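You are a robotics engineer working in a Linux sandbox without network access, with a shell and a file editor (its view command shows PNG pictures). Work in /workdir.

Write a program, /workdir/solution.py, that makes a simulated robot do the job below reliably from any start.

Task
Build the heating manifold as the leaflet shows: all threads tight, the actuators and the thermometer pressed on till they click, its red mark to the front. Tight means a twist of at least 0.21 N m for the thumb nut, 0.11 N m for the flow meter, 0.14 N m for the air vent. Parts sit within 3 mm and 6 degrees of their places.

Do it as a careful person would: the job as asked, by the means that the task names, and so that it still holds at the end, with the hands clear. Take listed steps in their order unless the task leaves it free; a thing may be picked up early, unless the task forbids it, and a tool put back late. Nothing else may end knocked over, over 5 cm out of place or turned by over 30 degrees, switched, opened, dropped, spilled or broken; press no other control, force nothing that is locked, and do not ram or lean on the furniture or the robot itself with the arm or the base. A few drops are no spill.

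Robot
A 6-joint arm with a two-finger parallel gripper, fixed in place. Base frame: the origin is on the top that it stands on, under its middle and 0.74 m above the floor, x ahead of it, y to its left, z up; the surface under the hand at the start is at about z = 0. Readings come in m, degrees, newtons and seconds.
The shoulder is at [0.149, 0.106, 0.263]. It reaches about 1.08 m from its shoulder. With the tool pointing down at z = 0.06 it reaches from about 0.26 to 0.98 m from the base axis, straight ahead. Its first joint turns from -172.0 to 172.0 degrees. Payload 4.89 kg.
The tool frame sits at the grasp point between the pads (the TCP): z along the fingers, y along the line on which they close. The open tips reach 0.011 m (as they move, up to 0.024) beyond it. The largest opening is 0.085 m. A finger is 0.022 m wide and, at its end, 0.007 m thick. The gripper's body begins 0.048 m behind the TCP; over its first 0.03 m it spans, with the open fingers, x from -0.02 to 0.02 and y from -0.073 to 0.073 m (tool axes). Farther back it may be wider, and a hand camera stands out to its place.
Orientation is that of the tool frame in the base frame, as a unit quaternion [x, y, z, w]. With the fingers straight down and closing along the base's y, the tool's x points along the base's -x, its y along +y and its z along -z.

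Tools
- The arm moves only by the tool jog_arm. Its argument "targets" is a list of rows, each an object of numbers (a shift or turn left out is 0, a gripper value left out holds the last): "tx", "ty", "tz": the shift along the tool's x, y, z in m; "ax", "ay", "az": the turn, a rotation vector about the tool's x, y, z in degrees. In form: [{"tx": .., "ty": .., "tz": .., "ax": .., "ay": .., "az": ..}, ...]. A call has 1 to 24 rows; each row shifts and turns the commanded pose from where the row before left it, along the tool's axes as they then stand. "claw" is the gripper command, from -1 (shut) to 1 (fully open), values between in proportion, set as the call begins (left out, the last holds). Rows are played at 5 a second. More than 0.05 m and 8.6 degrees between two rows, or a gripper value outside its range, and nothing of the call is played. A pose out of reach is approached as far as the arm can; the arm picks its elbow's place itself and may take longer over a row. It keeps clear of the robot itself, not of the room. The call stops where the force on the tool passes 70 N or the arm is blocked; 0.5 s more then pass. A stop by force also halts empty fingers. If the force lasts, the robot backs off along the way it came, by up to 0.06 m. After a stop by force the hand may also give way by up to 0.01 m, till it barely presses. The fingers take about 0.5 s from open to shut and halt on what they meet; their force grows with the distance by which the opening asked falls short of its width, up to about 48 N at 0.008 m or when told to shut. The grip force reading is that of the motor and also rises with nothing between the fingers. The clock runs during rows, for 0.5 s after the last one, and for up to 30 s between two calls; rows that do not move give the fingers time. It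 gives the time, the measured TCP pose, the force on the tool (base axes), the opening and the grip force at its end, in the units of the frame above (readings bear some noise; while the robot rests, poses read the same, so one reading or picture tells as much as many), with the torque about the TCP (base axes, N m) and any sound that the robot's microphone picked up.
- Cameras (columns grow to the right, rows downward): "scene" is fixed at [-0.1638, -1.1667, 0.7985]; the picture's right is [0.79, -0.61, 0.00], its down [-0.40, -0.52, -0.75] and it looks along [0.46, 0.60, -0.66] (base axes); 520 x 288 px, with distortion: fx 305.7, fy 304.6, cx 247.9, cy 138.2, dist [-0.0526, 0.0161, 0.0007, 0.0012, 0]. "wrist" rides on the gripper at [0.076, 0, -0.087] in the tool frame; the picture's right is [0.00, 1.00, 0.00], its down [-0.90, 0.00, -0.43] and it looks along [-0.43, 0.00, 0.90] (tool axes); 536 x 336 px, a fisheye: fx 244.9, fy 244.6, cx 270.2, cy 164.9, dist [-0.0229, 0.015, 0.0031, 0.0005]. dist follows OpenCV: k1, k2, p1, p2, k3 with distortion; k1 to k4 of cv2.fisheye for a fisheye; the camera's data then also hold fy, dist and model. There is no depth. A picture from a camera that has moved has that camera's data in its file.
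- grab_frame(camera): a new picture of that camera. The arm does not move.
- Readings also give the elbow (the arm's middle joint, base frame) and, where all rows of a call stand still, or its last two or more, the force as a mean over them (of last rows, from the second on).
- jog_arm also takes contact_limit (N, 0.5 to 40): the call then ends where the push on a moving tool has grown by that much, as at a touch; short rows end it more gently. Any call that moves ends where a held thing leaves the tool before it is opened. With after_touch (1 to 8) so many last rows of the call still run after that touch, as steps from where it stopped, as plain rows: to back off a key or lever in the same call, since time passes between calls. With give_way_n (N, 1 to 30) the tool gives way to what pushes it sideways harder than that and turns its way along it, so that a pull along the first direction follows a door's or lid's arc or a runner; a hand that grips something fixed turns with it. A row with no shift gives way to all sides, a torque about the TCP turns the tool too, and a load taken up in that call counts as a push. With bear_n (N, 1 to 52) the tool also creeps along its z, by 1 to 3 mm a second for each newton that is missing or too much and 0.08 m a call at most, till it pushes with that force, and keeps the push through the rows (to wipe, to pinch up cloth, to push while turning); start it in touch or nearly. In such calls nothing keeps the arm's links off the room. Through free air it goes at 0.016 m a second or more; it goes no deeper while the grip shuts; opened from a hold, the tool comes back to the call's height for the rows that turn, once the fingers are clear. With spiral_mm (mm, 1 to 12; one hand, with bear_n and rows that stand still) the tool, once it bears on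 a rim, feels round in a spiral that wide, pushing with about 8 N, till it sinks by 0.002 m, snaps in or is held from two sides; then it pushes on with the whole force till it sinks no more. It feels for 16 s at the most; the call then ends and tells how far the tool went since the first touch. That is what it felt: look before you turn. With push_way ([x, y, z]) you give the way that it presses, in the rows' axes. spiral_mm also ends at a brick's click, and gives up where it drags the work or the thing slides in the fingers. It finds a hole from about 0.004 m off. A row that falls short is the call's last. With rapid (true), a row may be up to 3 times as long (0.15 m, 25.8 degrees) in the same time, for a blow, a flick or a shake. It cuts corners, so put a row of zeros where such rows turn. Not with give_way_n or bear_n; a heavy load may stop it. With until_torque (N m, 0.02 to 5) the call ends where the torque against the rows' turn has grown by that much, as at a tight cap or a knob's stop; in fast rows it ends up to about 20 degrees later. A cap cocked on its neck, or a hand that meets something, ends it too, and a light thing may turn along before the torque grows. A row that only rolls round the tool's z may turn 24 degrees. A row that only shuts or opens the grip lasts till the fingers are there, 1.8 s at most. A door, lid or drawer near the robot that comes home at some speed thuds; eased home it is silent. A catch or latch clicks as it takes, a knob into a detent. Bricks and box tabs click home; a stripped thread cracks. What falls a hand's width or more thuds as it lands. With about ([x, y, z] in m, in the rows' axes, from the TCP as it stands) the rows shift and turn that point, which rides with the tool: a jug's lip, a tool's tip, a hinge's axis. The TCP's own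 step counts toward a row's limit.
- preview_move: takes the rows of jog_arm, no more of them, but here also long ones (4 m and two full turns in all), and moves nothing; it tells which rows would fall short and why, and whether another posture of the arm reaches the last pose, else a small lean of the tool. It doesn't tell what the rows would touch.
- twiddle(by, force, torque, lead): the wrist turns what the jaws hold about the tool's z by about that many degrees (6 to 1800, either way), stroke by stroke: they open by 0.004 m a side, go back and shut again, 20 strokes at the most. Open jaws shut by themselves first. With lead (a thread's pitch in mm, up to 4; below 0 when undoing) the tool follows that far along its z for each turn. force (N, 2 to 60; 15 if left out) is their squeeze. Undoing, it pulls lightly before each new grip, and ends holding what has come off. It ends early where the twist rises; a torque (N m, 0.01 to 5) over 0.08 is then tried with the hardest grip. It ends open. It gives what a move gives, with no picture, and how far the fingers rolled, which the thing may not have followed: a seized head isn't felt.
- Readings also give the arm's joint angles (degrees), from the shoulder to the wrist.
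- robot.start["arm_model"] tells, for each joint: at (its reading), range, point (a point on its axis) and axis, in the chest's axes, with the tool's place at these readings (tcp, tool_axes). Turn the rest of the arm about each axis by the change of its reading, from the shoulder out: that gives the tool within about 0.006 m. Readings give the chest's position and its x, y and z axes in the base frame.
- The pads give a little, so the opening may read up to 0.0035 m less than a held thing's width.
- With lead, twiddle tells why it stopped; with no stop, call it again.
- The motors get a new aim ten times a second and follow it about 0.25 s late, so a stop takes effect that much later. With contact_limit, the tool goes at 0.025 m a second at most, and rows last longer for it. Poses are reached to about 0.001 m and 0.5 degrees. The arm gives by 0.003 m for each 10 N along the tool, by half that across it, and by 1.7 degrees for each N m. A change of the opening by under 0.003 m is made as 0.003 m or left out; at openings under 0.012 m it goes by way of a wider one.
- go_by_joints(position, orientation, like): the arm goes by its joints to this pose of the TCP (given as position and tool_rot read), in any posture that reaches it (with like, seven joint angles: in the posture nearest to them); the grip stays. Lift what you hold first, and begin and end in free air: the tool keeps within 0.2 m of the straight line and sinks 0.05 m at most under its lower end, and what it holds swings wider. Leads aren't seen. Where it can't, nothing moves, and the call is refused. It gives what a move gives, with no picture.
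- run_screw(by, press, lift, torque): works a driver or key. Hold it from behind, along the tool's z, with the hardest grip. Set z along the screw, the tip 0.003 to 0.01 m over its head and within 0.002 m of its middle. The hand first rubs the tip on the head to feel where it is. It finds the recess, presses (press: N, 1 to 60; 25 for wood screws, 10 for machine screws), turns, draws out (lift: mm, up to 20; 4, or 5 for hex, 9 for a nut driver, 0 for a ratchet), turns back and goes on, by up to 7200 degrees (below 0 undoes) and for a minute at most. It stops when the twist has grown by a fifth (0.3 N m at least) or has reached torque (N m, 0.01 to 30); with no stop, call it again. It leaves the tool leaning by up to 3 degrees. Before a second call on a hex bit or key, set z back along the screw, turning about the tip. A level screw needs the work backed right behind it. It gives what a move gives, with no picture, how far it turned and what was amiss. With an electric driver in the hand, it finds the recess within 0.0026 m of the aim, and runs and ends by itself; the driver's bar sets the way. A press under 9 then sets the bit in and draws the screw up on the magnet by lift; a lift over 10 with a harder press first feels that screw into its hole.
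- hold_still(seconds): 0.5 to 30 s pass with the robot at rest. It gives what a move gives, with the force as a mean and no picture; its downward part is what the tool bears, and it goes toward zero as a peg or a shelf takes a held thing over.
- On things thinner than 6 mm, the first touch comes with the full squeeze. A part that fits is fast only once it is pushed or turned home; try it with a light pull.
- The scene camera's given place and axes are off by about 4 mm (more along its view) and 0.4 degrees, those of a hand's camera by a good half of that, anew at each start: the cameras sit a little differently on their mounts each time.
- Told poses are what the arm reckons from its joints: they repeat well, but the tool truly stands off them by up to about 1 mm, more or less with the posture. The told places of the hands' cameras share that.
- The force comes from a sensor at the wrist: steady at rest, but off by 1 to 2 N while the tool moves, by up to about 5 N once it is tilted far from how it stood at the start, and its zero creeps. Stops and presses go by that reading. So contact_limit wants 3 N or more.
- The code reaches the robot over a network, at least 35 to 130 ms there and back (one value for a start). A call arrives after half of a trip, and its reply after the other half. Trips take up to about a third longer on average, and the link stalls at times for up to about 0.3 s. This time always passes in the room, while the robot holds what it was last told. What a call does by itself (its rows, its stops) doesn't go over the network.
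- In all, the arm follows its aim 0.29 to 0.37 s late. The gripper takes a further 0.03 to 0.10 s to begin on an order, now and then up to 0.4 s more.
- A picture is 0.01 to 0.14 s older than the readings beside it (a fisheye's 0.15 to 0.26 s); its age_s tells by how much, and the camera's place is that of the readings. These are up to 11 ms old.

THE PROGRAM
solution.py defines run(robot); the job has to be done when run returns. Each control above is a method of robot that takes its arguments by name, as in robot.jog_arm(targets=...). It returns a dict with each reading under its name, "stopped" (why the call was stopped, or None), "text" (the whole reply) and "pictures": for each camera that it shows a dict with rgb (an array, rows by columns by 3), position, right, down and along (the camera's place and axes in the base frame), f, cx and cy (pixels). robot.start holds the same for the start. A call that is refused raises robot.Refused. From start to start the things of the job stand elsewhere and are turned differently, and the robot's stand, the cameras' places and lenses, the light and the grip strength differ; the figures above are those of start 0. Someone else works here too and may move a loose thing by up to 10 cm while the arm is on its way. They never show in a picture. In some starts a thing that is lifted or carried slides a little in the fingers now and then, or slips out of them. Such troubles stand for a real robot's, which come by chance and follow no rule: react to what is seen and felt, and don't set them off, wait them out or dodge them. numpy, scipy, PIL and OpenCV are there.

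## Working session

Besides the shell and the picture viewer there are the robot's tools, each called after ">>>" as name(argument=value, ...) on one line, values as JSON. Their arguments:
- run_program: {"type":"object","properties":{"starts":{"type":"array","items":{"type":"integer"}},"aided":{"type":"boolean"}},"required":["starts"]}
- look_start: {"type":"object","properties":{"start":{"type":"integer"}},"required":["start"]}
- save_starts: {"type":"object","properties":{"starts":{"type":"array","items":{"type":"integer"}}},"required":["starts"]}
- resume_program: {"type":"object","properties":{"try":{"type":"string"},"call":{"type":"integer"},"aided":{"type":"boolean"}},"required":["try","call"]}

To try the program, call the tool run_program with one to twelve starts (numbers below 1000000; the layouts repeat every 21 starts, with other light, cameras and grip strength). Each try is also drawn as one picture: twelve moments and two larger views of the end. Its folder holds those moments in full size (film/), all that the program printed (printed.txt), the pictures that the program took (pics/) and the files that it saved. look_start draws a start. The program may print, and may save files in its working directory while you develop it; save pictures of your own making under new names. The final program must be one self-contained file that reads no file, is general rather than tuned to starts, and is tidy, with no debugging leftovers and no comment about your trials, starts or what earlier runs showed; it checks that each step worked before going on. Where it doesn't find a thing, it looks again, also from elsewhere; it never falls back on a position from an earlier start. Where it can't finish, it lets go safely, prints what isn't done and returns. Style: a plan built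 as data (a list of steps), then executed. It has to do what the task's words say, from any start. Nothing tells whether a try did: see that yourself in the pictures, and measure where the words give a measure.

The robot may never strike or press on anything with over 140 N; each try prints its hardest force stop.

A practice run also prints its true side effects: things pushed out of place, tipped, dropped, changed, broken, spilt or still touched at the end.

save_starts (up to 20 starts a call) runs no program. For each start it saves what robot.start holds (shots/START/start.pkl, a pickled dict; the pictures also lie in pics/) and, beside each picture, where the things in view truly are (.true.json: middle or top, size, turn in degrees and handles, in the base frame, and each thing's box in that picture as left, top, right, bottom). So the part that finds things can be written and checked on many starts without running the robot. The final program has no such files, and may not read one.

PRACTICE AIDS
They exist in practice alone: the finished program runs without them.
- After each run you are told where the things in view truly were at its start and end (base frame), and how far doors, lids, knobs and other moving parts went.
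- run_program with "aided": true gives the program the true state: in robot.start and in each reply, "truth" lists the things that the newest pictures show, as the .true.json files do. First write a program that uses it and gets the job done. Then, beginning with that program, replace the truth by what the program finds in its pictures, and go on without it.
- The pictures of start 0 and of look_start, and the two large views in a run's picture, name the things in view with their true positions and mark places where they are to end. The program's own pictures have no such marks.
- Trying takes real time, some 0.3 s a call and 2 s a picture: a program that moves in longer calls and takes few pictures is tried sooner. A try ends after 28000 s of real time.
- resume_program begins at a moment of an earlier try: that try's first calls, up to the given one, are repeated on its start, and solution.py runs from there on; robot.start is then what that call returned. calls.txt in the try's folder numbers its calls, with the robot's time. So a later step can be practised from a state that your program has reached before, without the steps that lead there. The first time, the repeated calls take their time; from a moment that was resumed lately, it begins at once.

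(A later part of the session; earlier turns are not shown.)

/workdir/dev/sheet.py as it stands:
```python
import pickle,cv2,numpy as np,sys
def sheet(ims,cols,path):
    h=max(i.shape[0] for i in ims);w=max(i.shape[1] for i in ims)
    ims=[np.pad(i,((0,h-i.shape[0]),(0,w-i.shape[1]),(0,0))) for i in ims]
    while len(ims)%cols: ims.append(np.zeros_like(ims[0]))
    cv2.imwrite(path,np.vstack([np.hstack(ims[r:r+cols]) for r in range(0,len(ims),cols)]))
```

View /workdir/v/m0.png

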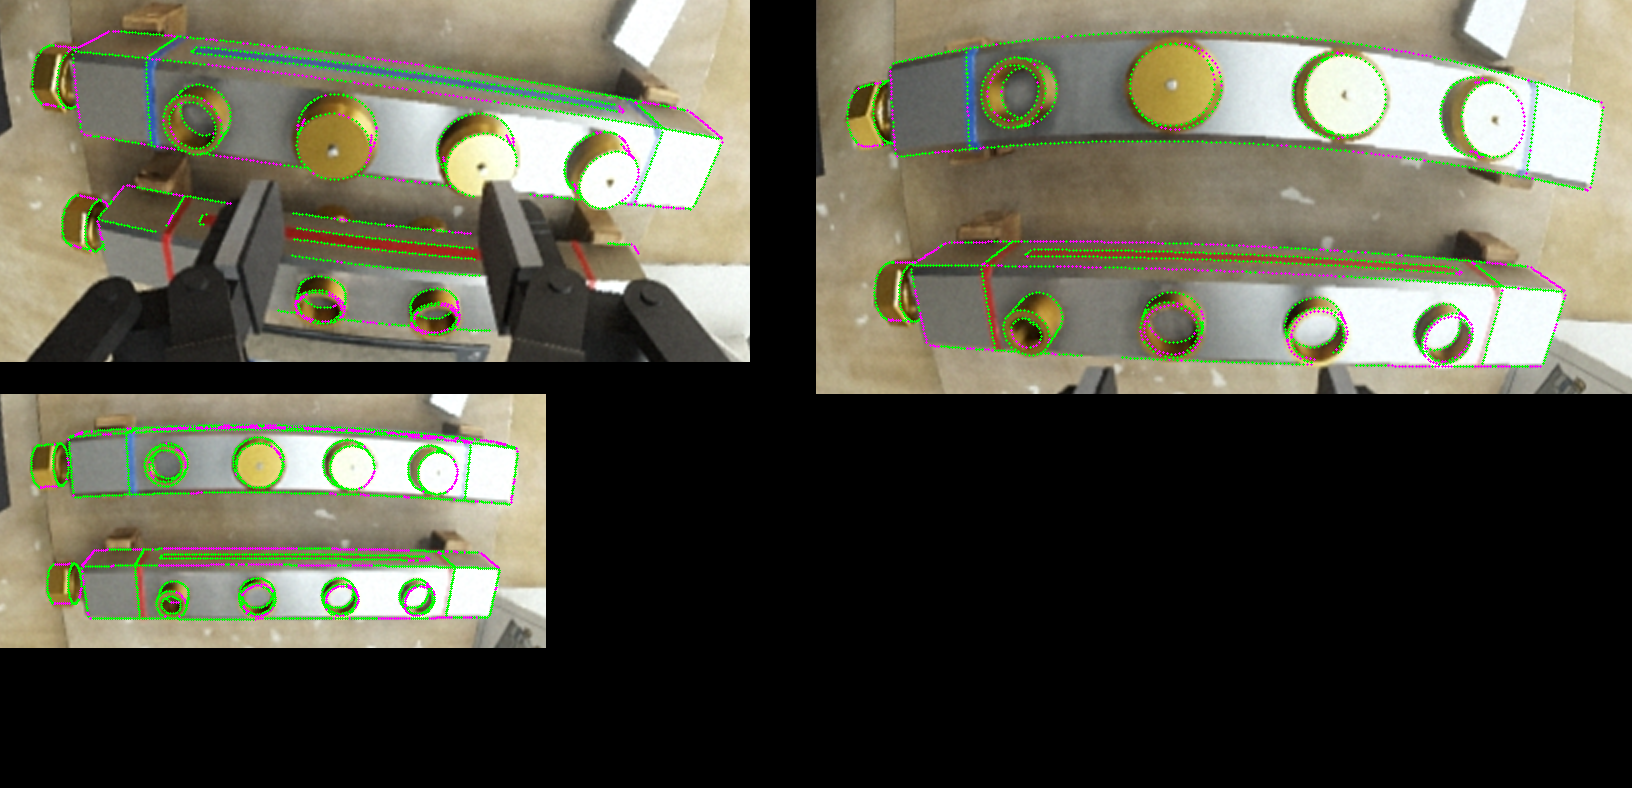

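```bash
cd /workdir && ls -la . src dev && cat src/00_head.py src/10_geometry.py src/20_models.py
```

```text
.:
total 60
drwxr-xr-x  9 agent agent  4096 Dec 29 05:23 .
drwxr-xr-x 22 root  root   4096 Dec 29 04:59 ..
drwxr-xr-x  2 agent agent  4096 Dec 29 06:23 dev
drwxr-xr-x  2 agent agent  4096 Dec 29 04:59 pics
drwxr-xr-x 29 agent agent  4096 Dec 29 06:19 runs
drwxr-xr-x 22 agent agent  4096 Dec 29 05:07 shots
-rw-r--r--  1 agent agent 23096 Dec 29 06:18 solution.py
drwxr-xr-x  2 agent agent  4096 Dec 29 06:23 src
drwxr-xr-x  3 agent agent  4096 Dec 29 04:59 start0
drwxr-xr-x  2 agent agent  4096 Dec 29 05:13 v

dev:
total 9088
drwxr-xr-x 2 agent agent    4096 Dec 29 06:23 .
drwxr-xr-x 9 agent agent    4096 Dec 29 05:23 ..
-rw-r--r-- 1 agent agent    2493 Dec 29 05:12 ba.py
-rw-r--r-- 1 agent agent    3625 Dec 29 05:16 base.py
-rw-r--r-- 1 agent agent    4334 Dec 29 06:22 cal.pkl
-rw-r--r-- 1 agent agent     636 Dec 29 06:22 cal.py
-rw-r--r-- 1 agent agent    1629 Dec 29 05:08 cam.py
-rw-r--r-- 1 agent agent 9191832 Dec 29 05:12 cams004.pkl
-rw-r--r-- 1 agent agent    1650 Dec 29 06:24 data.py
-rw-r--r-- 1 agent agent     497 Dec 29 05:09 e1.py
-rw-r--r-- 1 agent agent    1362 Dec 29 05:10 e2.py
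-rw-r--r-- 1 agent agent    1814 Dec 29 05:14 e3.py
-rw-r--r-- 1 agent agent     891 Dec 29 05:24 e4.py
-rw-r--r-- 1 agent agent    1541 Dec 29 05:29 e5.py
-rw-r--r-- 1 agent agent    1613 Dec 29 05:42 e6.py
-rw-r--r-- 1 agent agent    2121 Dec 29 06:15 e7.py
-rw-r--r-- 1 agent agent    1541 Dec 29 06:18 e8.py
-rw-r--r-- 1 agent agent    2430 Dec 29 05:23 fit1.py
-rw-r--r-- 1 agent agent    1997 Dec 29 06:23 fit2.py
-rw-r--r-- 1 agent agent    1293 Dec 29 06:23 fit3.py
-rw-r--r-- 1 agent agent     704 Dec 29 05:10 leaf.py
-rw-r--r-- 1 agent agent    3312 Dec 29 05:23 lib.py
-rw-r--r-- 1 agent agent    1118 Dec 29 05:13 meas.py
-rwxr-xr-x 1 agent agent      92 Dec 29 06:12 mk.sh
-rw-r--r-- 1 agent agent    1131 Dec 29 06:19 prev.py
-rw-r--r-- 1 agent agent     352 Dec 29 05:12 sheet.py
-rw-r--r-- 1 agent agent     608 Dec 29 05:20 show.py

src:
total 44
drwxr-xr-x 2 agent agent 4096 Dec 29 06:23 .
drwxr-xr-x 9 agent agent 4096 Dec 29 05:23 ..
-rw-r--r-- 1 agent agent  174 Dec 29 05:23 00_head.py
-rw-r--r-- 1 agent agent 7760 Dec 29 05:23 10_geometry.py
-rw-r--r-- 1 agent agent 1894 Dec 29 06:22 20_models.py
-rw-r--r-- 1 agent agent 8593 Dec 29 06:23 30_vision.py
-rw-r--r-- 1 agent agent 5026 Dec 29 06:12 40_arm.py
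"""Builds the heating manifold as its leaflet shows."""
import copy
import itertools
import math

import cv2
import numpy as np
from scipy.spatial.transform import Rotation

# ---------------------------------------------------------------- geometry
# Lengths are in mm and angles in degrees. A pose is a 4 x 4 matrix.

X, Y, Z = np.eye(3)


def unit(v):
    return v / np.maximum(np.linalg.norm(v, axis=-1, keepdims=True), 1e-9)


def wrap(angle):
    return (angle + 180.0) % 360.0 - 180.0


def turn(vector):
    """Rotation matrix of a rotation vector."""
    return cv2.Rodrigues(np.radians(np.asarray(vector, float)))[0]


def turn_of(R):
    return Rotation.from_matrix(R).as_rotvec(degrees=True)


def angle_between(a, b):
    return math.degrees(math.acos(np.clip(unit(a) @ unit(b), -1, 1)))


def swing(a, b):
    """The least rotation that takes direction a to direction b."""
    axis = np.cross(a, b)
    if np.linalg.norm(axis) < 1e-9:
        axis = np.cross(a, X if abs(unit(a)[0]) < 0.9 else Y)
    return turn(unit(axis) * angle_between(a, b))


def heading(v):
    return math.degrees(math.atan2(v[1], v[0]))


def pose(p=(0, 0, 0), R=None):
    T = np.eye(4)
    T[:3, 3] = p
    if R is not None:
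        T[:3, :3] = R
    return T


def flat(x, y, z, yaw=0.0):
    return pose((x, y, z), turn(Z * yaw))


def inverse(T):
    return pose(-T[:3, :3].T @ T[:3, 3], T[:3, :3].T)


def apply(T, points):
    return np.asarray(points, float) @ T[:3, :3].T + T[:3, 3]


def shifted(T, shift):
    return pose(T[:3, 3] + shift, T[:3, :3])


def nudged(T, step):
    """T after a shift and a turn about its own origin, both in the outer frame's axes."""
    return pose(T[:3, 3] + step[:3], turn(step[3:6]) @ T[:3, :3])


def spread(a, b, gap):
    """Evenly spaced values strictly between a and b."""
    n = max(1, round(abs(b - a) / gap))
    return a + (np.arange(n) + 0.5) * (b - a) / n


def slab(origin, rays, low, high):
    """Where rays enter and leave the layer low..high of one coordinate."""
    rays = np.where(np.abs(rays) < 1e-9, 1e-9, rays)
    a, b = (low - origin) / rays, (high - origin) / rays
    return np.minimum(a, b), np.maximum(a, b)


class Block:
    """A box. With drawn=False it hides and blocks things but lends no edges to a fit."""

    def __init__(self, xs, ys, zs, paint=None, drawn=True, at=None):
        self.low = np.array([min(xs), min(ys), min(zs)], float)
        self.high = np.array([max(xs), max(ys), max(zs)], float)
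        self.paint, self.drawn = paint, drawn
        self.at = np.eye(4) if at is None else at

    def distance(self, points):
        out = np.maximum(self.low - points, points - self.high)
        return np.linalg.norm(np.maximum(out, 0), axis=-1) + np.minimum(out.max(-1), 0)

    def entry(self, eye, rays, shrink):
        shrink = np.minimum(shrink, (self.high - self.low) / 2)
        near, far = slab(eye, rays, self.low + shrink, self.high - shrink)
        near, far = near.max(-1), far.min(-1)
        return np.where((near < far) & (far > 0), near, np.inf)

    def edges(self, eye, gap):
        points, tangents = [], []
        for k in range(3):
            if self.high[k] - self.low[k] < 2:
                continue
            along = spread(self.low[k] + 0.7, self.high[k] - 0.7, gap)
            i, j = (k + 1) % 3, (k + 2) % 3
            for a in {self.low[i], self.high[i]}:
                for b in {self.low[j], self.high[j]}:
                    line = np.empty((len(along), 3))
                    line[:, k], line[:, i], line[:, j] = along, a, b
                    points.append(line)
                    tangents.append(np.tile(np.eye(3)[k], (len(along), 1)))
        return np.vstack(points), np.vstack(tangents)

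    def skin(self, gap):
        ticks = [np.linspace(a, b, max(2, math.ceil((b - a) / gap) + 1)) for a, b in zip(self.low, self.high)]
        grid = np.stack(np.meshgrid(*ticks), -1).reshape(-1, 3)
        return grid[self.distance(grid) > -1e-6]


class Round:
    """A cylinder or tube along z. rims tells which of its two ends show as edges."""

    def __init__(self, radius, zs, paint=None, bore=0.0, rims=(True, True), drawn=True, at=None):
        self.radius, self.bore, self.zs = radius, bore, zs
        self.low, self.high = np.array([-radius, -radius, zs[0]]), np.array([radius, radius, zs[1]])
        self.paint, self.rims, self.drawn = paint, rims, drawn
        self.at = np.eye(4) if at is None else at

    def distance(self, points):
        side = np.hypot(points[..., 0], points[..., 1]) - self.radius
        end = np.maximum(self.zs[0] - points[..., 2], points[..., 2] - self.zs[1])
        return np.hypot(np.maximum(side, 0), np.maximum(end, 0)) + np.minimum(np.maximum(side, end), 0)

    def entry(self, eye, rays, shrink):
        a = rays[:, 0] ** 2 + rays[:, 1] ** 2 + 1e-12
        middle = -(rays[:, :2] @ eye[:2]) / a
        miss = eye[:2] @ eye[:2] - a * middle ** 2
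        near, far = slab(eye[2], rays[:, 2], self.zs[0] + shrink, self.zs[1] - shrink)
        half = np.sqrt(np.maximum((self.radius - shrink) ** 2 - miss, 0) / a)
        near, far = np.maximum(near, middle - half), np.minimum(far, middle + half)
        if self.bore:
            half = np.sqrt(np.maximum((self.bore + shrink) ** 2 - miss, 0) / a)
            near = np.where(np.abs(near - middle) < half, middle + half, near)
        return np.where((near < far) & (far > 0), near, np.inf)

    def edges(self, eye, gap):
        points, tangents = [np.empty((0, 3))], [np.empty((0, 3))]
        for z, shows in zip(self.zs, self.rims):
            for radius in (self.radius, self.bore):
                if shows and radius:
                    a = spread(0, 2 * np.pi, min(gap / radius, 0.4))
                    points.append(np.c_[radius * np.cos(a), radius * np.sin(a), np.full(len(a), z)])
                    tangents.append(np.c_[-np.sin(a), np.cos(a), 0 * a])
        off = math.hypot(eye[0], eye[1])
        if off > self.radius + 1 and self.zs[1] - self.zs[0] > 2.5:
            zs = spread(*self.zs, gap)
            for side in (-1, 1):
                a = math.atan2(eye[1], eye[0]) + side * math.acos(self.radius / off)
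                points.append(np.c_[np.tile([self.radius * math.cos(a), self.radius * math.sin(a)], (len(zs), 1)), zs])
                tangents.append(np.tile(Z, (len(zs), 1)))
        return np.vstack(points), np.vstack(tangents)

    def skin(self, gap):
        a = spread(0, 2 * np.pi, min(gap / self.radius, 0.5))
        zs = np.linspace(*self.zs, max(2, math.ceil((self.zs[1] - self.zs[0]) / gap) + 1))
        return np.vstack([np.c_[self.radius * np.cos(a), self.radius * np.sin(a), np.full(len(a), z)] for z in zs])


def placed(solids, T, drawn=True):
    """Copies of the solids, carried along by T."""
    out = [copy.copy(solid) for solid in solids]
    for solid in out:
        solid.at, solid.drawn = T @ solid.at, solid.drawn and drawn
    return out


def skin_of(solids, gap):
    return np.vstack([apply(solid.at, solid.skin(gap)) for solid in solids])


def first_hit(solids, eye, rays, shrink=0.0):
    """For each ray, how far off the first solid is and its index (-1 for none)."""
    depth, index = np.full(len(rays), np.inf), np.full(len(rays), -1)
    for k, solid in enumerate(solids):
        R = solid.at[:3, :3]
        t = solid.entry((eye - solid.at[:3, 3]) @ R, rays @ R, shrink)
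        index[t < depth] = k
        depth = np.minimum(depth, t)
    return depth, index


def clearance(points, solids, enough=30.0):
    """The least distance from the points to the solids, up to enough."""
    low, high = points.min(0), points.max(0)
    middle, size = (low + high) / 2, np.linalg.norm(high - low) / 2
    for solid in solids:
        R, p = solid.at[:3, :3], solid.at[:3, 3]
        if solid.distance((middle - p) @ R) - size < enough:
            enough = min(enough, solid.distance((points - p) @ R).min())
    return enough
# ---------------------------------------------------------------- the things
# The kit's frame lies on the table under the plate's middle, x to the back, y to the left.

def tip_reach(opening):
    """How far the finger tips reach beyond the TCP."""
    return math.sqrt(57.5 ** 2 - (opening / 2 - 5.5) ** 2) - 32.7


def hand_solids(opening, with_camera=True):
    """The hand in the tool frame."""
    y, tip = opening / 2, tip_reach(opening)
    solids = [Block((-20, 20), (-38, 38), (-80, -48))]
    for s in (-1, 1):
        solids += [Block((-11, 11), (s * y, s * (y + 7.5)), (tip - 38, tip)),
                   Block((-8, 8), (s * y, s * (y + 14)), (tip - 38, tip - 17)),
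                   Block((-19, 19), (s * y, s * (y + 16)), (-50, tip - 38)),
                   Block((-14, 14), (s * y, s * (y + 32)), (tip - 60, tip - 42)),
                   Block((-19, 19), (s * 20, s * max(66, y + 32)), (-92, tip - 58))]
    if with_camera:
        solids += [Round(40, (-290, -78)), Block((62, 100), (-20, 20), (-120, -80)), Block((-58, -35), (-22, 22), (-128, -82))]
    return solids


def plate_solids():
    solids = [Block((-94.5, 94.5), (-150, 150), (12, 16), "dark")]
    for e, paint in ((-1, "blue"), (1, "red")):
        solids += [Block((e * 77, e * 91.3), (-30, 30), (16, 16.01), paint),
                   Block((-71.8, 71.8), (e * 103.2, e * 144.8), (16, 41.2), "grey"),
                   Block((-26, 26), (e * 103.2, e * 127), (41.2, 61.3), "grey"),
                   Round(3.9, (61.3, 97), "grey", at=pose((0, e * 115, 0)))]
        for f in (-1, 1):
            solids += [Block((e * 63.8, e * 72.1), (f * 103.2, f * 127), (41.2, 52.6), paint),
                       Block((e * 24, e * 31.4), (f * 136.4, f * 145), (41.2, 51), paint),
                       Block((e * 58.5, e * 66), (f * 136.4, f * 145), (41.2, 51), paint)]
    return solids


PLATE = plate_solids()
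```

```bash
cd /workdir && cat src/30_vision.py src/40_arm.py
```

```text
# ---------------------------------------------------------------- seeing

class View:
    """A picture with its camera. mount corrects the camera's told place, in the camera's axes."""

    def __init__(self, picture, mount=None, tool=None, opening=None):
        self.rgb = picture["rgb"]
        u, _, v = np.linalg.svd(np.array([picture["right"], picture["down"], picture["along"]], float).T)
        self.told = pose(np.array(picture["position"]) * 1000, u @ v)
        self.focal = np.array([picture["f"], picture.get("fy", picture["f"])], float)
        self.centre = np.array([picture["cx"], picture["cy"]], float)
        self.lens = np.array(picture.get("dist", np.zeros(5)), float)
        self.fisheye = picture.get("model") == "fisheye"
        self.tool = tool
        self.remount(np.eye(4) if mount is None else mount)
        colour = self.rgb.astype(np.float32)
        light = colour @ np.float32([0.3, 0.55, 0.15])
        self.tones = np.dstack([light, 1.2 * (colour[..., 0] - light), colour[..., 2] - light])
        self.usable = self._usable(opening)

    def remount(self, mount):
        self.T = self.told @ mount
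        self.eye = self.T[:3, 3]

    def _usable(self, opening):
        """Pixels that show the room, not the lens's rim or the hand."""
        mask = np.zeros(self.rgb.shape[:2], np.uint8)
        mask[3:-3, 3:-3] = 1
        if self.fisheye:
            v, u = np.indices(mask.shape)
            mask[np.hypot(u - self.centre[0], v - self.centre[1]) > 1.04 * self.focal[0]] = 0
        if opening is not None:
            hand = np.zeros_like(mask)
            for solid in hand_solids(opening, with_camera=False):
                corners = self.project(apply(self.tool @ solid.at, solid.skin(12)))
                cv2.fillConvexPoly(hand, cv2.convexHull(np.round(corners).astype(np.int32)), 1)
            mask[cv2.dilate(hand, np.ones((5, 5), np.uint8)) > 0] = 0
        return mask

    def project(self, points, T=None):
        T = self.T if T is None else T
        x, y, z = np.moveaxis((points - T[:3, 3]) @ T[:3, :3], -1, 0)
        k = self.lens
        if self.fisheye:
            r = np.hypot(x, y) + 1e-9
            a = np.minimum(np.arctan2(r, z), 1.5)
            a2 = a * a
            scale = a * (1 + a2 * (k[0] + a2 * (k[1] + a2 * (k[2] + a2 * k[3])))) / r
            u, v = x * scale, y * scale
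        else:
            x, y = np.clip(x / np.maximum(z, 1), -2, 2), np.clip(y / np.maximum(z, 1), -2, 2)
            r2 = x * x + y * y
            scale = 1 + r2 * (k[0] + r2 * (k[1] + r2 * k[4]))
            u = x * scale + 2 * k[2] * x * y + k[3] * (r2 + 2 * x * x)
            v = y * scale + 2 * k[3] * x * y + k[2] * (r2 + 2 * y * y)
        return np.stack([u, v], -1) * self.focal + self.centre

    def rays(self, pixels):
        plain = ((np.asarray(pixels, float) - self.centre) / self.focal).reshape(-1, 1, 2)
        undo = cv2.fisheye.undistortPoints if self.fisheye else cv2.undistortPoints
        plain = undo(plain, np.eye(3), self.lens).reshape(-1, 2)
        return unit(np.c_[plain, np.ones(len(plain))]) @ self.T[:3, :3].T

    def at_height(self, pixels, z):
        rays = self.rays(pixels)
        return self.eye + rays * (z - self.eye[2]) / rays[:, 2:]

    def sample(self, image, pixels):
        """The image's values at an array of pixel positions (0 outside)."""
        where = np.asarray(pixels, np.float32).reshape(-1, 2)
        count = len(where)
        where = np.vstack([where, np.zeros((-count % 512 or 512, 2), np.float32)]).reshape(-1, 512, 2)
        values = cv2.remap(image, where, None, cv2.INTER_LINEAR)
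        return values.reshape(-1, *image.shape[2:])[:count].reshape(np.shape(pixels)[:-1] + image.shape[2:])

    def shows(self, points):
        return self.sample(self.usable, self.project(points)) > 0


class Outline:
    """The edges of a model that one view should show, and how strong the picture's edges are near them."""
    STEP = 0.5

    def __init__(self, view, solids, T, reach, gap, cover=()):
        self.view = view
        eye = apply(inverse(T), view.eye)
        points, tangents = [], []
        for solid in solids:
            if solid.drawn:
                p, t = solid.edges(apply(inverse(solid.at), eye), gap)
                points.append(apply(solid.at, p))
                tangents.append(t @ solid.at[:3, :3].T)
        points, tangents = np.vstack(points), np.vstack(tangents)
        self.keep = keep = np.flatnonzero(view.shows(apply(T, points)))
        rays, depth = unit(points[keep] - eye), np.linalg.norm(points[keep] - eye, axis=1)
        seen = first_hit(solids, eye, rays, 0.15)[0] > depth - 0.5
        seen &= first_hit(cover, view.eye, rays @ T[:3, :3].T, -1.0)[0] > depth - 4
        self.keep = keep = keep[seen]
        self.points = points[keep]
        self.pixels = view.project(apply(T, self.points))
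        along = unit(view.project(apply(T, self.points + 0.1 * tangents[keep])) - self.pixels)
        self.normals = along[:, ::-1] * (1, -1)
        self.offsets = np.arange(-reach, reach + 0.01, self.STEP)
        across = np.arange(-reach - 0.5, reach + 0.51, self.STEP)
        grid = self.pixels[:, None] + across[:, None] * self.normals[:, None]
        tones = sum(view.sample(view.tones, grid + side * along[:, None]) for side in (-1, 0, 1)) / 3
        self.change = np.linalg.norm(tones[:, 2:] - tones[:, :-2], axis=-1) / (tones[:, 1:-1, 0] + 60)
        self.change *= view.sample(view.usable, grid[:, 1:-1])

    def misses(self, T, camera=None):
        """How far, across the edges, the model at T lies from where this outline was drawn."""
        return np.sum((self.view.project(apply(T, self.points), camera) - self.pixels) * self.normals, -1)

    def peaks(self):
        """The picture's edges on each normal: their offsets and weights (0 where there is none)."""
        before, here, after = self.change[:, :-2], self.change[:, 1:-1], self.change[:, 2:]
        bend = np.minimum(before - 2 * here + after, -1e-6)
        offsets = self.offsets[1:-1] + self.STEP * np.clip(0.5 * (before - after) / bend, -0.5, 0.5)
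        return offsets, (here > before) * (here >= after) * here ** 2 / (here ** 2 + 0.05 ** 2)

    def matches(self, misses, width):
        """The edge that each point is drawn to from where it lies now, and the weight of that match."""
        offsets, weights = self.peaks()
        weights = weights * np.exp(-0.5 * ((offsets - misses[:, None]) / width) ** 2)
        rows, best = np.arange(len(weights)), weights.argmax(1)
        return offsets[rows, best], weights[rows, best]


def solve(outlines, misses_of, sigma, widths, start=None):
    """Finds the parameters that lay the outlines on the pictures' edges.

    misses_of(x) gives each outline's misses; sigma is how far each parameter may be from start."""
    sigma = np.asarray(sigma, float)
    free = np.flatnonzero(sigma)
    start = np.zeros(len(sigma)) if start is None else start
    x, now = np.zeros(len(sigma)), np.concatenate(misses_of(np.zeros(len(sigma))))
    slopes = np.stack([(np.concatenate(misses_of(np.eye(len(sigma))[k] * 0.05)) - now) / 0.05 for k in free], 1)
    for width in widths:
        misses = misses_of(x)
        found = [outline.matches(m, width) for outline, m in zip(outlines, misses)]
        errors = np.concatenate([f[0] for f in found]) - np.concatenate(misses)
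        weights = np.concatenate([f[1] for f in found])
        prior = sigma[free] ** -2.0
        normal = slopes.T @ (weights[:, None] * slopes) + np.diag(prior)
        x[free] += np.linalg.solve(normal, slopes.T @ (weights * errors) - prior * (x - start)[free])
    return x


def calibrate(views, solids, T):
    """Fits a model's place and the camera's true mount together, from views at several rolls."""
    mount = np.eye(4)
    for reach, widths in ((7, (4, 3, 2)), (3, (1.5, 1, 1)), (2, (0.8, 0.7, 0.6))):
        outlines = [Outline(view, solids, T, reach, 3) for view in views]

        def misses_of(x):
            return [outline.misses(nudged(T, x[:6]), view.T @ nudged(np.eye(4), x[6:12] + np.r_[x[12 + 3 * k:15 + 3 * k], 0, 0, 0]))
                    for k, (view, outline) in enumerate(zip(views, outlines))]

        told = np.r_[np.zeros(6), -mount[:3, 3], -turn_of(mount[:3, :3]), np.zeros(3 * len(views))]
        x = solve(outlines, misses_of, [5, 5, 0.1, 0, 0, 1] + [1, 1, 1, 0.1, 0.1, 0.1] + [0.08] * 3 * len(views), widths, told)
        T, mount = nudged(T, x[:6]), mount @ nudged(np.eye(4), x[6:12])
        for view in views:
            view.remount(mount)
    return T, mount
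# ---------------------------------------------------------------- the arm

SHOULDER = np.array([60.0, 0.0, 263.0])
SIDE_STEP, WRIST_STEP, HAND_LENGTH = 134.0, 100.0, 242.0
SPAN = (168.0, 806.0)
MAX_ROLL = 170.0


def wrist_frame(p, way):
    """For a TCP and a pointing direction: the span from shoulder to wrist, and the tool's x at zero roll."""
    wrist = p - HAND_LENGTH * way - SHOULDER
    off = math.hypot(wrist[0], wrist[1])
    first = math.atan2(wrist[1], wrist[0]) - math.asin(min(1.0, SIDE_STEP / off))
    out, left = np.array([math.cos(first), math.sin(first), 0]), np.array([-math.sin(first), math.cos(first), 0])
    step = unit(np.cross(way, left))
    joint = wrist - WRIST_STEP * step
    return math.hypot(joint @ out, joint[2]) * (joint @ out > 60), -step


def roll_of(T):
    """The last joint's angle at a tool pose."""
    zero = wrist_frame(T[:3, 3], T[:3, 2])[1]
    return math.degrees(math.atan2(np.cross(zero, T[:3, 0]) @ T[:3, 2], zero @ T[:3, 0]))


def rolled(p, way, roll):
    """The tool pose at p that points along way with the last joint at roll."""
    x = turn(way * roll) @ wrist_frame(p, way)[1]
    return pose(p, np.array([x, np.cross(way, x), way]).T)


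def reachable(T):
    return SPAN[0] < wrist_frame(T[:3, 3], T[:3, 2])[0] < SPAN[1] and abs(roll_of(T)) <= MAX_ROLL + 0.5


def glide(A, B, step=46.0, bend=8.0):
    """Poses from A to B on a straight line; the last joint turns the way that keeps it in its range."""
    first, last = roll_of(A), roll_of(B)
    tilt = turn_of(swing(A[:3, 2], B[:3, 2]))
    count = max(1, math.ceil(np.linalg.norm(B[:3, 3] - A[:3, 3]) / step))
    while True:
        poses = [rolled(A[:3, 3] + s * (B[:3, 3] - A[:3, 3]), turn(s * tilt) @ A[:3, 2], first + s * (last - first))
                 for s in np.linspace(0, 1, count + 1)]
        most = max(np.linalg.norm(turn_of(a[:3, :3].T @ b[:3, :3])) for a, b in zip(poses, poses[1:]))
        if most <= bend:
            return poses[1:]
        count = math.ceil(count * most / bend)


class Blocked(Exception):
    """A move did not get where it was sent."""


class Arm:
    """The robot's controls in mm and degrees, with the commanded pose kept track of."""

    def __init__(self, robot):
        self.robot = robot
        self.mount = np.eye(4)
        self._note(robot.start)
        self.aim = self.T

    def _note(self, reply):
        self.reply = reply
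        self.T = pose(np.array(reply["position"]) * 1000, Rotation.from_quat(reply["tool_rot"]).as_matrix())
        self.opening = reply["opening"] * 1000
        self.force = np.array(reply.get("mean force", reply["force"]), float)
        self.heard = str(reply.get("heard", ""))
        return reply

    def send(self, control, **arguments):
        """Runs a control that steers the arm by itself."""
        reply = self._note(getattr(self.robot, control)(**arguments))
        self.aim = self.T
        return reply

    def jog(self, poses, opening=None, **options):
        """Plays a row for each pose. Returns why it stopped early, or None."""
        if opening is not None:
            options["claw"] = float(np.clip(opening / 42.5 - 1, -1, 1))
        for first in range(0, len(poses), 24):
            rows = []
            for T in poses[first:first + 24]:
                step = inverse(self.aim) @ T
                values = np.round(np.r_[step[:3, 3] / 1000, turn_of(step[:3, :3])], 7)
                rows.append(dict(zip(("tx", "ty", "tz", "ax", "ay", "az"), values.tolist())))
                self.aim = T
            reply = self._note(self.robot.jog_arm(targets=rows, **options))
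            stopped = reply["stopped"] or ("out of reach" if "out of reach" in reply["text"] else None)
            if stopped or "bear_n" in options:
                self.aim = self.T
            if stopped:
                return stopped

    def follow(self, poses, opening=None, rest=1):
        stopped = self.jog(poses + [poses[-1]] * rest, opening)
        if stopped:
            raise Blocked(stopped)

    def settle(self, T):
        """Brings the measured pose to T, where a move left it a little off."""
        for _ in range(2):
            off = inverse(self.T) @ T
            if np.linalg.norm(off[:3, 3]) < 0.9 and np.linalg.norm(turn_of(off[:3, :3])) < 0.4:
                return
            self.aim = self.T
            self.follow(glide(self.aim, T))

    def roll_to(self, roll, opening=None, sink=0.0, **options):
        """Turns the last joint alone; sink is how far the tool goes along its z meanwhile."""
        start, by = self.aim, roll - roll_of(self.aim)
        shares = np.linspace(0, 1, math.ceil(abs(by) / 23.5) + 1)[1:]
        return self.jog([start @ pose(Z * sink * s, turn(Z * by * s)) for s in shares] + [start @ pose(Z * sink, turn(Z * by))], opening, **options)

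    def claw(self, opening):
        self.jog([self.aim] * 2, opening)

    def look(self):
        return View(self.robot.grab_frame(camera="wrist")["pictures"]["wrist"], self.mount, self.T, self.opening)
```

```bash
cd /workdir && cat dev/lib.py dev/data.py dev/e7.py dev/mk.sh; ls runs; ls v | head -50
```

```text
import glob,pickle,sys,time,os
for _f in sorted(glob.glob('/workdir/src/*.py')): exec(compile(open(_f).read(),_f,'exec'))
from sheet import sheet
def shots(run): return pickle.load(open(sorted(glob.glob(f'/workdir/runs/{run}*/shots.pkl'))[0],'rb'))
def mkview(r,mount=None):
    st=r.get('state'); pic=r['pictures']['wrist']
    if st: return View(pic,mount,pose(np.array(st['position'])*1000,Rotation.from_quat(st['tool_rot']).as_matrix()),st['opening']*1000)
    v=View(pic); cam=pose((76,0,-87),np.array([[0,1,0],[-.9019,0,-.432],[-.432,0,.9019]]).T)
    return View(pic,mount,v.told@inverse(cam),85)
def draw(view,items,sc=3,crop=None,cover=(),mask=False,gap=1.5,title=None,pad=15):
    im=view.rgb[...,::-1].copy()
    if mask: im[view.usable==0]=im[view.usable==0]//2+np.uint8([80,0,0])
    im=cv2.resize(im,None,fx=sc,fy=sc,interpolation=cv2.INTER_CUBIC); allp=[]
    for solids,T in items:
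        o=Outline(view,solids,T,2,gap,cover); w=o.matches(np.zeros(len(o.points)),0.7)[1]; allp.append(o.pixels)
        for p,k in zip(o.pixels,w): cv2.circle(im,tuple(np.round((p+.5)*sc-.5).astype(int)),1,(0,255,0) if k>0.4 else (255,0,255),-1)
    if crop=='auto':
        a=np.vstack(allp) if allp else []
        if len(a)==0: return np.zeros((10,10,3),np.uint8)
        lo=np.maximum(a.min(0)-pad,0).astype(int);hi=(a.max(0)+pad).astype(int); crop=(lo[1],hi[1],lo[0],hi[0])
    if crop: im=im[int(crop[0]*sc):int(crop[1]*sc),int(crop[2]*sc):int(crop[3]*sc)].copy()
    if title: cv2.putText(im,title,(3,14),0,0.5,(0,255,255),1)
    return im
def fitdims(views,model,P,free,sig=2.0,gap=1.5,cams=0.3,rounds=((5,(2.5,2,1.5)),(3,(1.5,1,1)),(2,(0.8,0.7,0.6))),mount=False,verbose=True):
    """model(P)-> solids in base frame"""
    P=dict(P);n=len(free);I=np.eye(4)
    def pts(solids,v):
        return [apply(s.at,s.edges(apply(inverse(s.at),v.eye),g)[0]) for s,g in solids]
    for reach,widths in rounds:
        S=model(P); outs=[Outline(v,S,I,reach,gap) for v in views]
        # per-parameter displacement of samples, with counts held fixed
        import builtins
        g=globals(); old=g['spread']; disp=[]
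        for v,o in zip(views,outs):
            counts=[]
            def rec(a,b,gp):
                r=old(a,b,gp); counts.append(len(r)); return r
            g['spread']=rec; p0=np.vstack(pts([(s,gap) for s in S if s.drawn],v)); d=[]
            for k in free:
                it=iter(counts)
                def rep(a,b,gp):
                    m=next(it); return a+(np.arange(m)+.5)*(b-a)/m
                g['spread']=rep; Q=dict(P);Q[k]+=1e-3
                d.append((np.vstack(pts([(s,gap) for s in model(Q) if s.drawn],v))-p0)[o.keep]/1e-3)
            disp.append(np.array(d).reshape(n,-1,3))
        g['spread']=old
        def cam(v,i,x): return v.T@nudged(I,x[n:n+6])@nudged(I,np.r_[x[n+6+3*i:n+9+3*i],0,0,0])
        def misses(x):
            return [np.sum((v.project(o.points+np.tensordot(x[:n],d,1),cam(v,i,x))-o.pixels)*o.normals,-1) for i,(v,o,d) in enumerate(zip(views,outs,disp))]
        x=solve(outs,misses,[sig]*n+([2,2,2,.3,.3,.3] if mount else [0]*6)+[cams/5]*3*len(views),widths)
        for k,d in zip(free,x): P[k]+=d
        for i,v in enumerate(views): v.T=cam(v,i,x); v.eye=v.T[:3,3]
    if verbose: print({k:round(float(P[k]),2) for k in free})
    return P
from lib import *
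RUNS={int(f.split('start')[1].split('/')[0]):f for f in sorted(glob.glob('/workdir/runs/01[01]_*/shots.pkl'))}
def load(n): return pickle.load(open(RUNS[n],'rb'))
def truths(s):
    out={}
    for r in s:
        for t in r['truth']:
            c=np.array(t['centre'])*1000
            if not any(k[0]==t['name'] and np.linalg.norm(np.array(k[1])-c)<6 for k in out): out[(t['name'],tuple(c))]=t
    return list(out.values())
def kit(s):
    fb=[t for t in truths(s) if t['name']=='flow bar'][0]
    yaw=round(fb['yaw']/45)*45; K=flat(0,0,0,yaw); K[:2,3]=np.array(fb['centre'][:2])*1000-K[:2,:2]@[-2,245]; return K
def near(r,T):
    v=mkview(r); aim=v.tool[:3,3]+v.tool[:3,2]*100
    return min([t for t in T if t['name']==r['name']],key=lambda t:np.linalg.norm(np.array(t['centre'])*1000-aim))
def plane(v,K,z,x0,x1,y0,y1,sc=1.5,step=50,title=''):
    U,W=np.meshgrid(np.arange(x0,x1,1/sc),np.arange(y1,y0,-1/sc))
    m=v.project(apply(K,np.dstack([U,W,0*U+z]))).astype(np.float32)
    im=cv2.remap(v.rgb[...,::-1],m,None,cv2.INTER_CUBIC); g=im.copy()
    for u in range(int(np.ceil(x0/step))*step,int(x1),step):
        x=int((u-x0)*sc); cv2.line(g,(x,0),(x,9999),(0,255,0),1); cv2.putText(g,str(u),(x+2,im.shape[0]-4),0,0.4,(255,0,255),1); cv2.putText(im,str(u),(x+2,im.shape[0]-4),0,0.4,(255,0,255),1)
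    for u in range(int(np.ceil(y0/step))*step,int(y1),step):
        y=int((y1-u)*sc); cv2.line(g,(0,y),(9999,y),(0,255,0),1); cv2.putText(g,str(u),(2,y-2),0,0.4,(255,0,255),1); cv2.putText(im,str(u),(2,y-2),0,0.4,(255,0,255),1)
    return cv2.addWeighted(im,0.75,g,0.25,0)
cal=pickle.load(open('/workdir/dev/cal.pkl','rb'))
import pickle,time
def run(robot):
    a=Arm(robot); shots=[]; t0=time.time()
    def snap(name):
        r=robot.grab_frame(camera='wrist'); r['name']=name; r['state']={k:v for k,v in a.reply.items() if k not in('pictures','truth')}; shots.append(r); return r
    fb=[t for t in robot.start['truth'] if t['name']=='flow bar'][0]
    yaw=round(fb['yaw']/45)*45; K=flat(0,0,0,yaw); K[:2,3]=np.array(fb['centre'][:2])*1000-K[:2,:2]@[-2,245]
    def down(x,y,z,yw): return K@pose((x,y,z),turn(Z*yw)@np.diag([-1.,1,-1]))
    def go(T,rest=2): a.follow(glide(a.aim,T),rest=rest)
    go(rolled(np.array([*(a.T[:2,3]*0.85),max(340,a.T[2,3])]),-Z,roll_of(a.T)),0)
    go(rolled(np.array([450.,-300,480]),-Z,0)); snap('high')
    truth={}
    def note(r):
        for t in r['truth']: truth[(t['name'],tuple(np.round(np.array(t['centre'])*100/1.0).astype(int)))]=t
    note(robot.start)
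    for x,y,z in ((40,500,250),(-30,290,250),(-60,60,250),(-110,-190,230),(60,-190,230)):
        T=down(x,y,z,-90); assert reachable(T),(x,y); go(T); note(snap('survey'))
    go(rolled(apply(K,(0,0,150)),-Z,-135))
    for roll in (-135,-45,45,135):
        if roll>-135: a.roll_to(roll); a.follow([a.aim],rest=0)
        snap('calib')
    seen=[]
    todo=[t for t in truth.values() if t['name'] not in('flow meter',)]
    todo.sort(key=lambda t:-apply(inverse(K),np.array(t['centre'])*1000)[1])
    for t in todo:
        c=np.array(t['centre'])*1000
        if any(np.linalg.norm(c-s)<10 for s in seen): continue
        seen.append(c); out=unit((c-SHOULDER)*(1,1,0))
        for lean in (0,10,-10,20,-20,30,-30,40,50):
            way=unit(-Z+out*math.tan(math.radians(lean)))
            T=rolled(c-way*(135-c[2] if c[2]<45 else 85),way,20)
            if reachable(T) and T[2,3]>95: break
        else: print('none',t); continue
        if all(reachable(P) for P in glide(a.aim,T)):
            a.follow(glide(a.aim,T),opening=55,rest=2); snap(t['name'])
        else: print('no path',t)
    go(rolled(np.array([450.,-300,250]),-Z,0))
    print('real',time.time()-t0,'sim',a.reply['clock'])
    pickle.dump(shots,open('shots.pkl','wb'))
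#!/bin/sh
cd /workdir; for f in src/*.py "$@"; do cat $f; printf '\n\n'; done > solution.py
002_start1
003_start0
004_start0
005_start0
006_start0
007_start0
008_start0
009_start0
010_start1
010_start4
010_start5
010_start9
011_start0
011_start11
011_start13
011_start15
011_start17
011_start18
011_start19
011_start2
011_start3
011_start5
011_start6
011_start7
012_start13
013_start0
013_start2
all0.png
all1.png
l0.png
leaf0.png
leaf1.png
leaf2.png
m0.png
m1.png
p0.png
p1.png
p2.png
s0.png
w0.png
```

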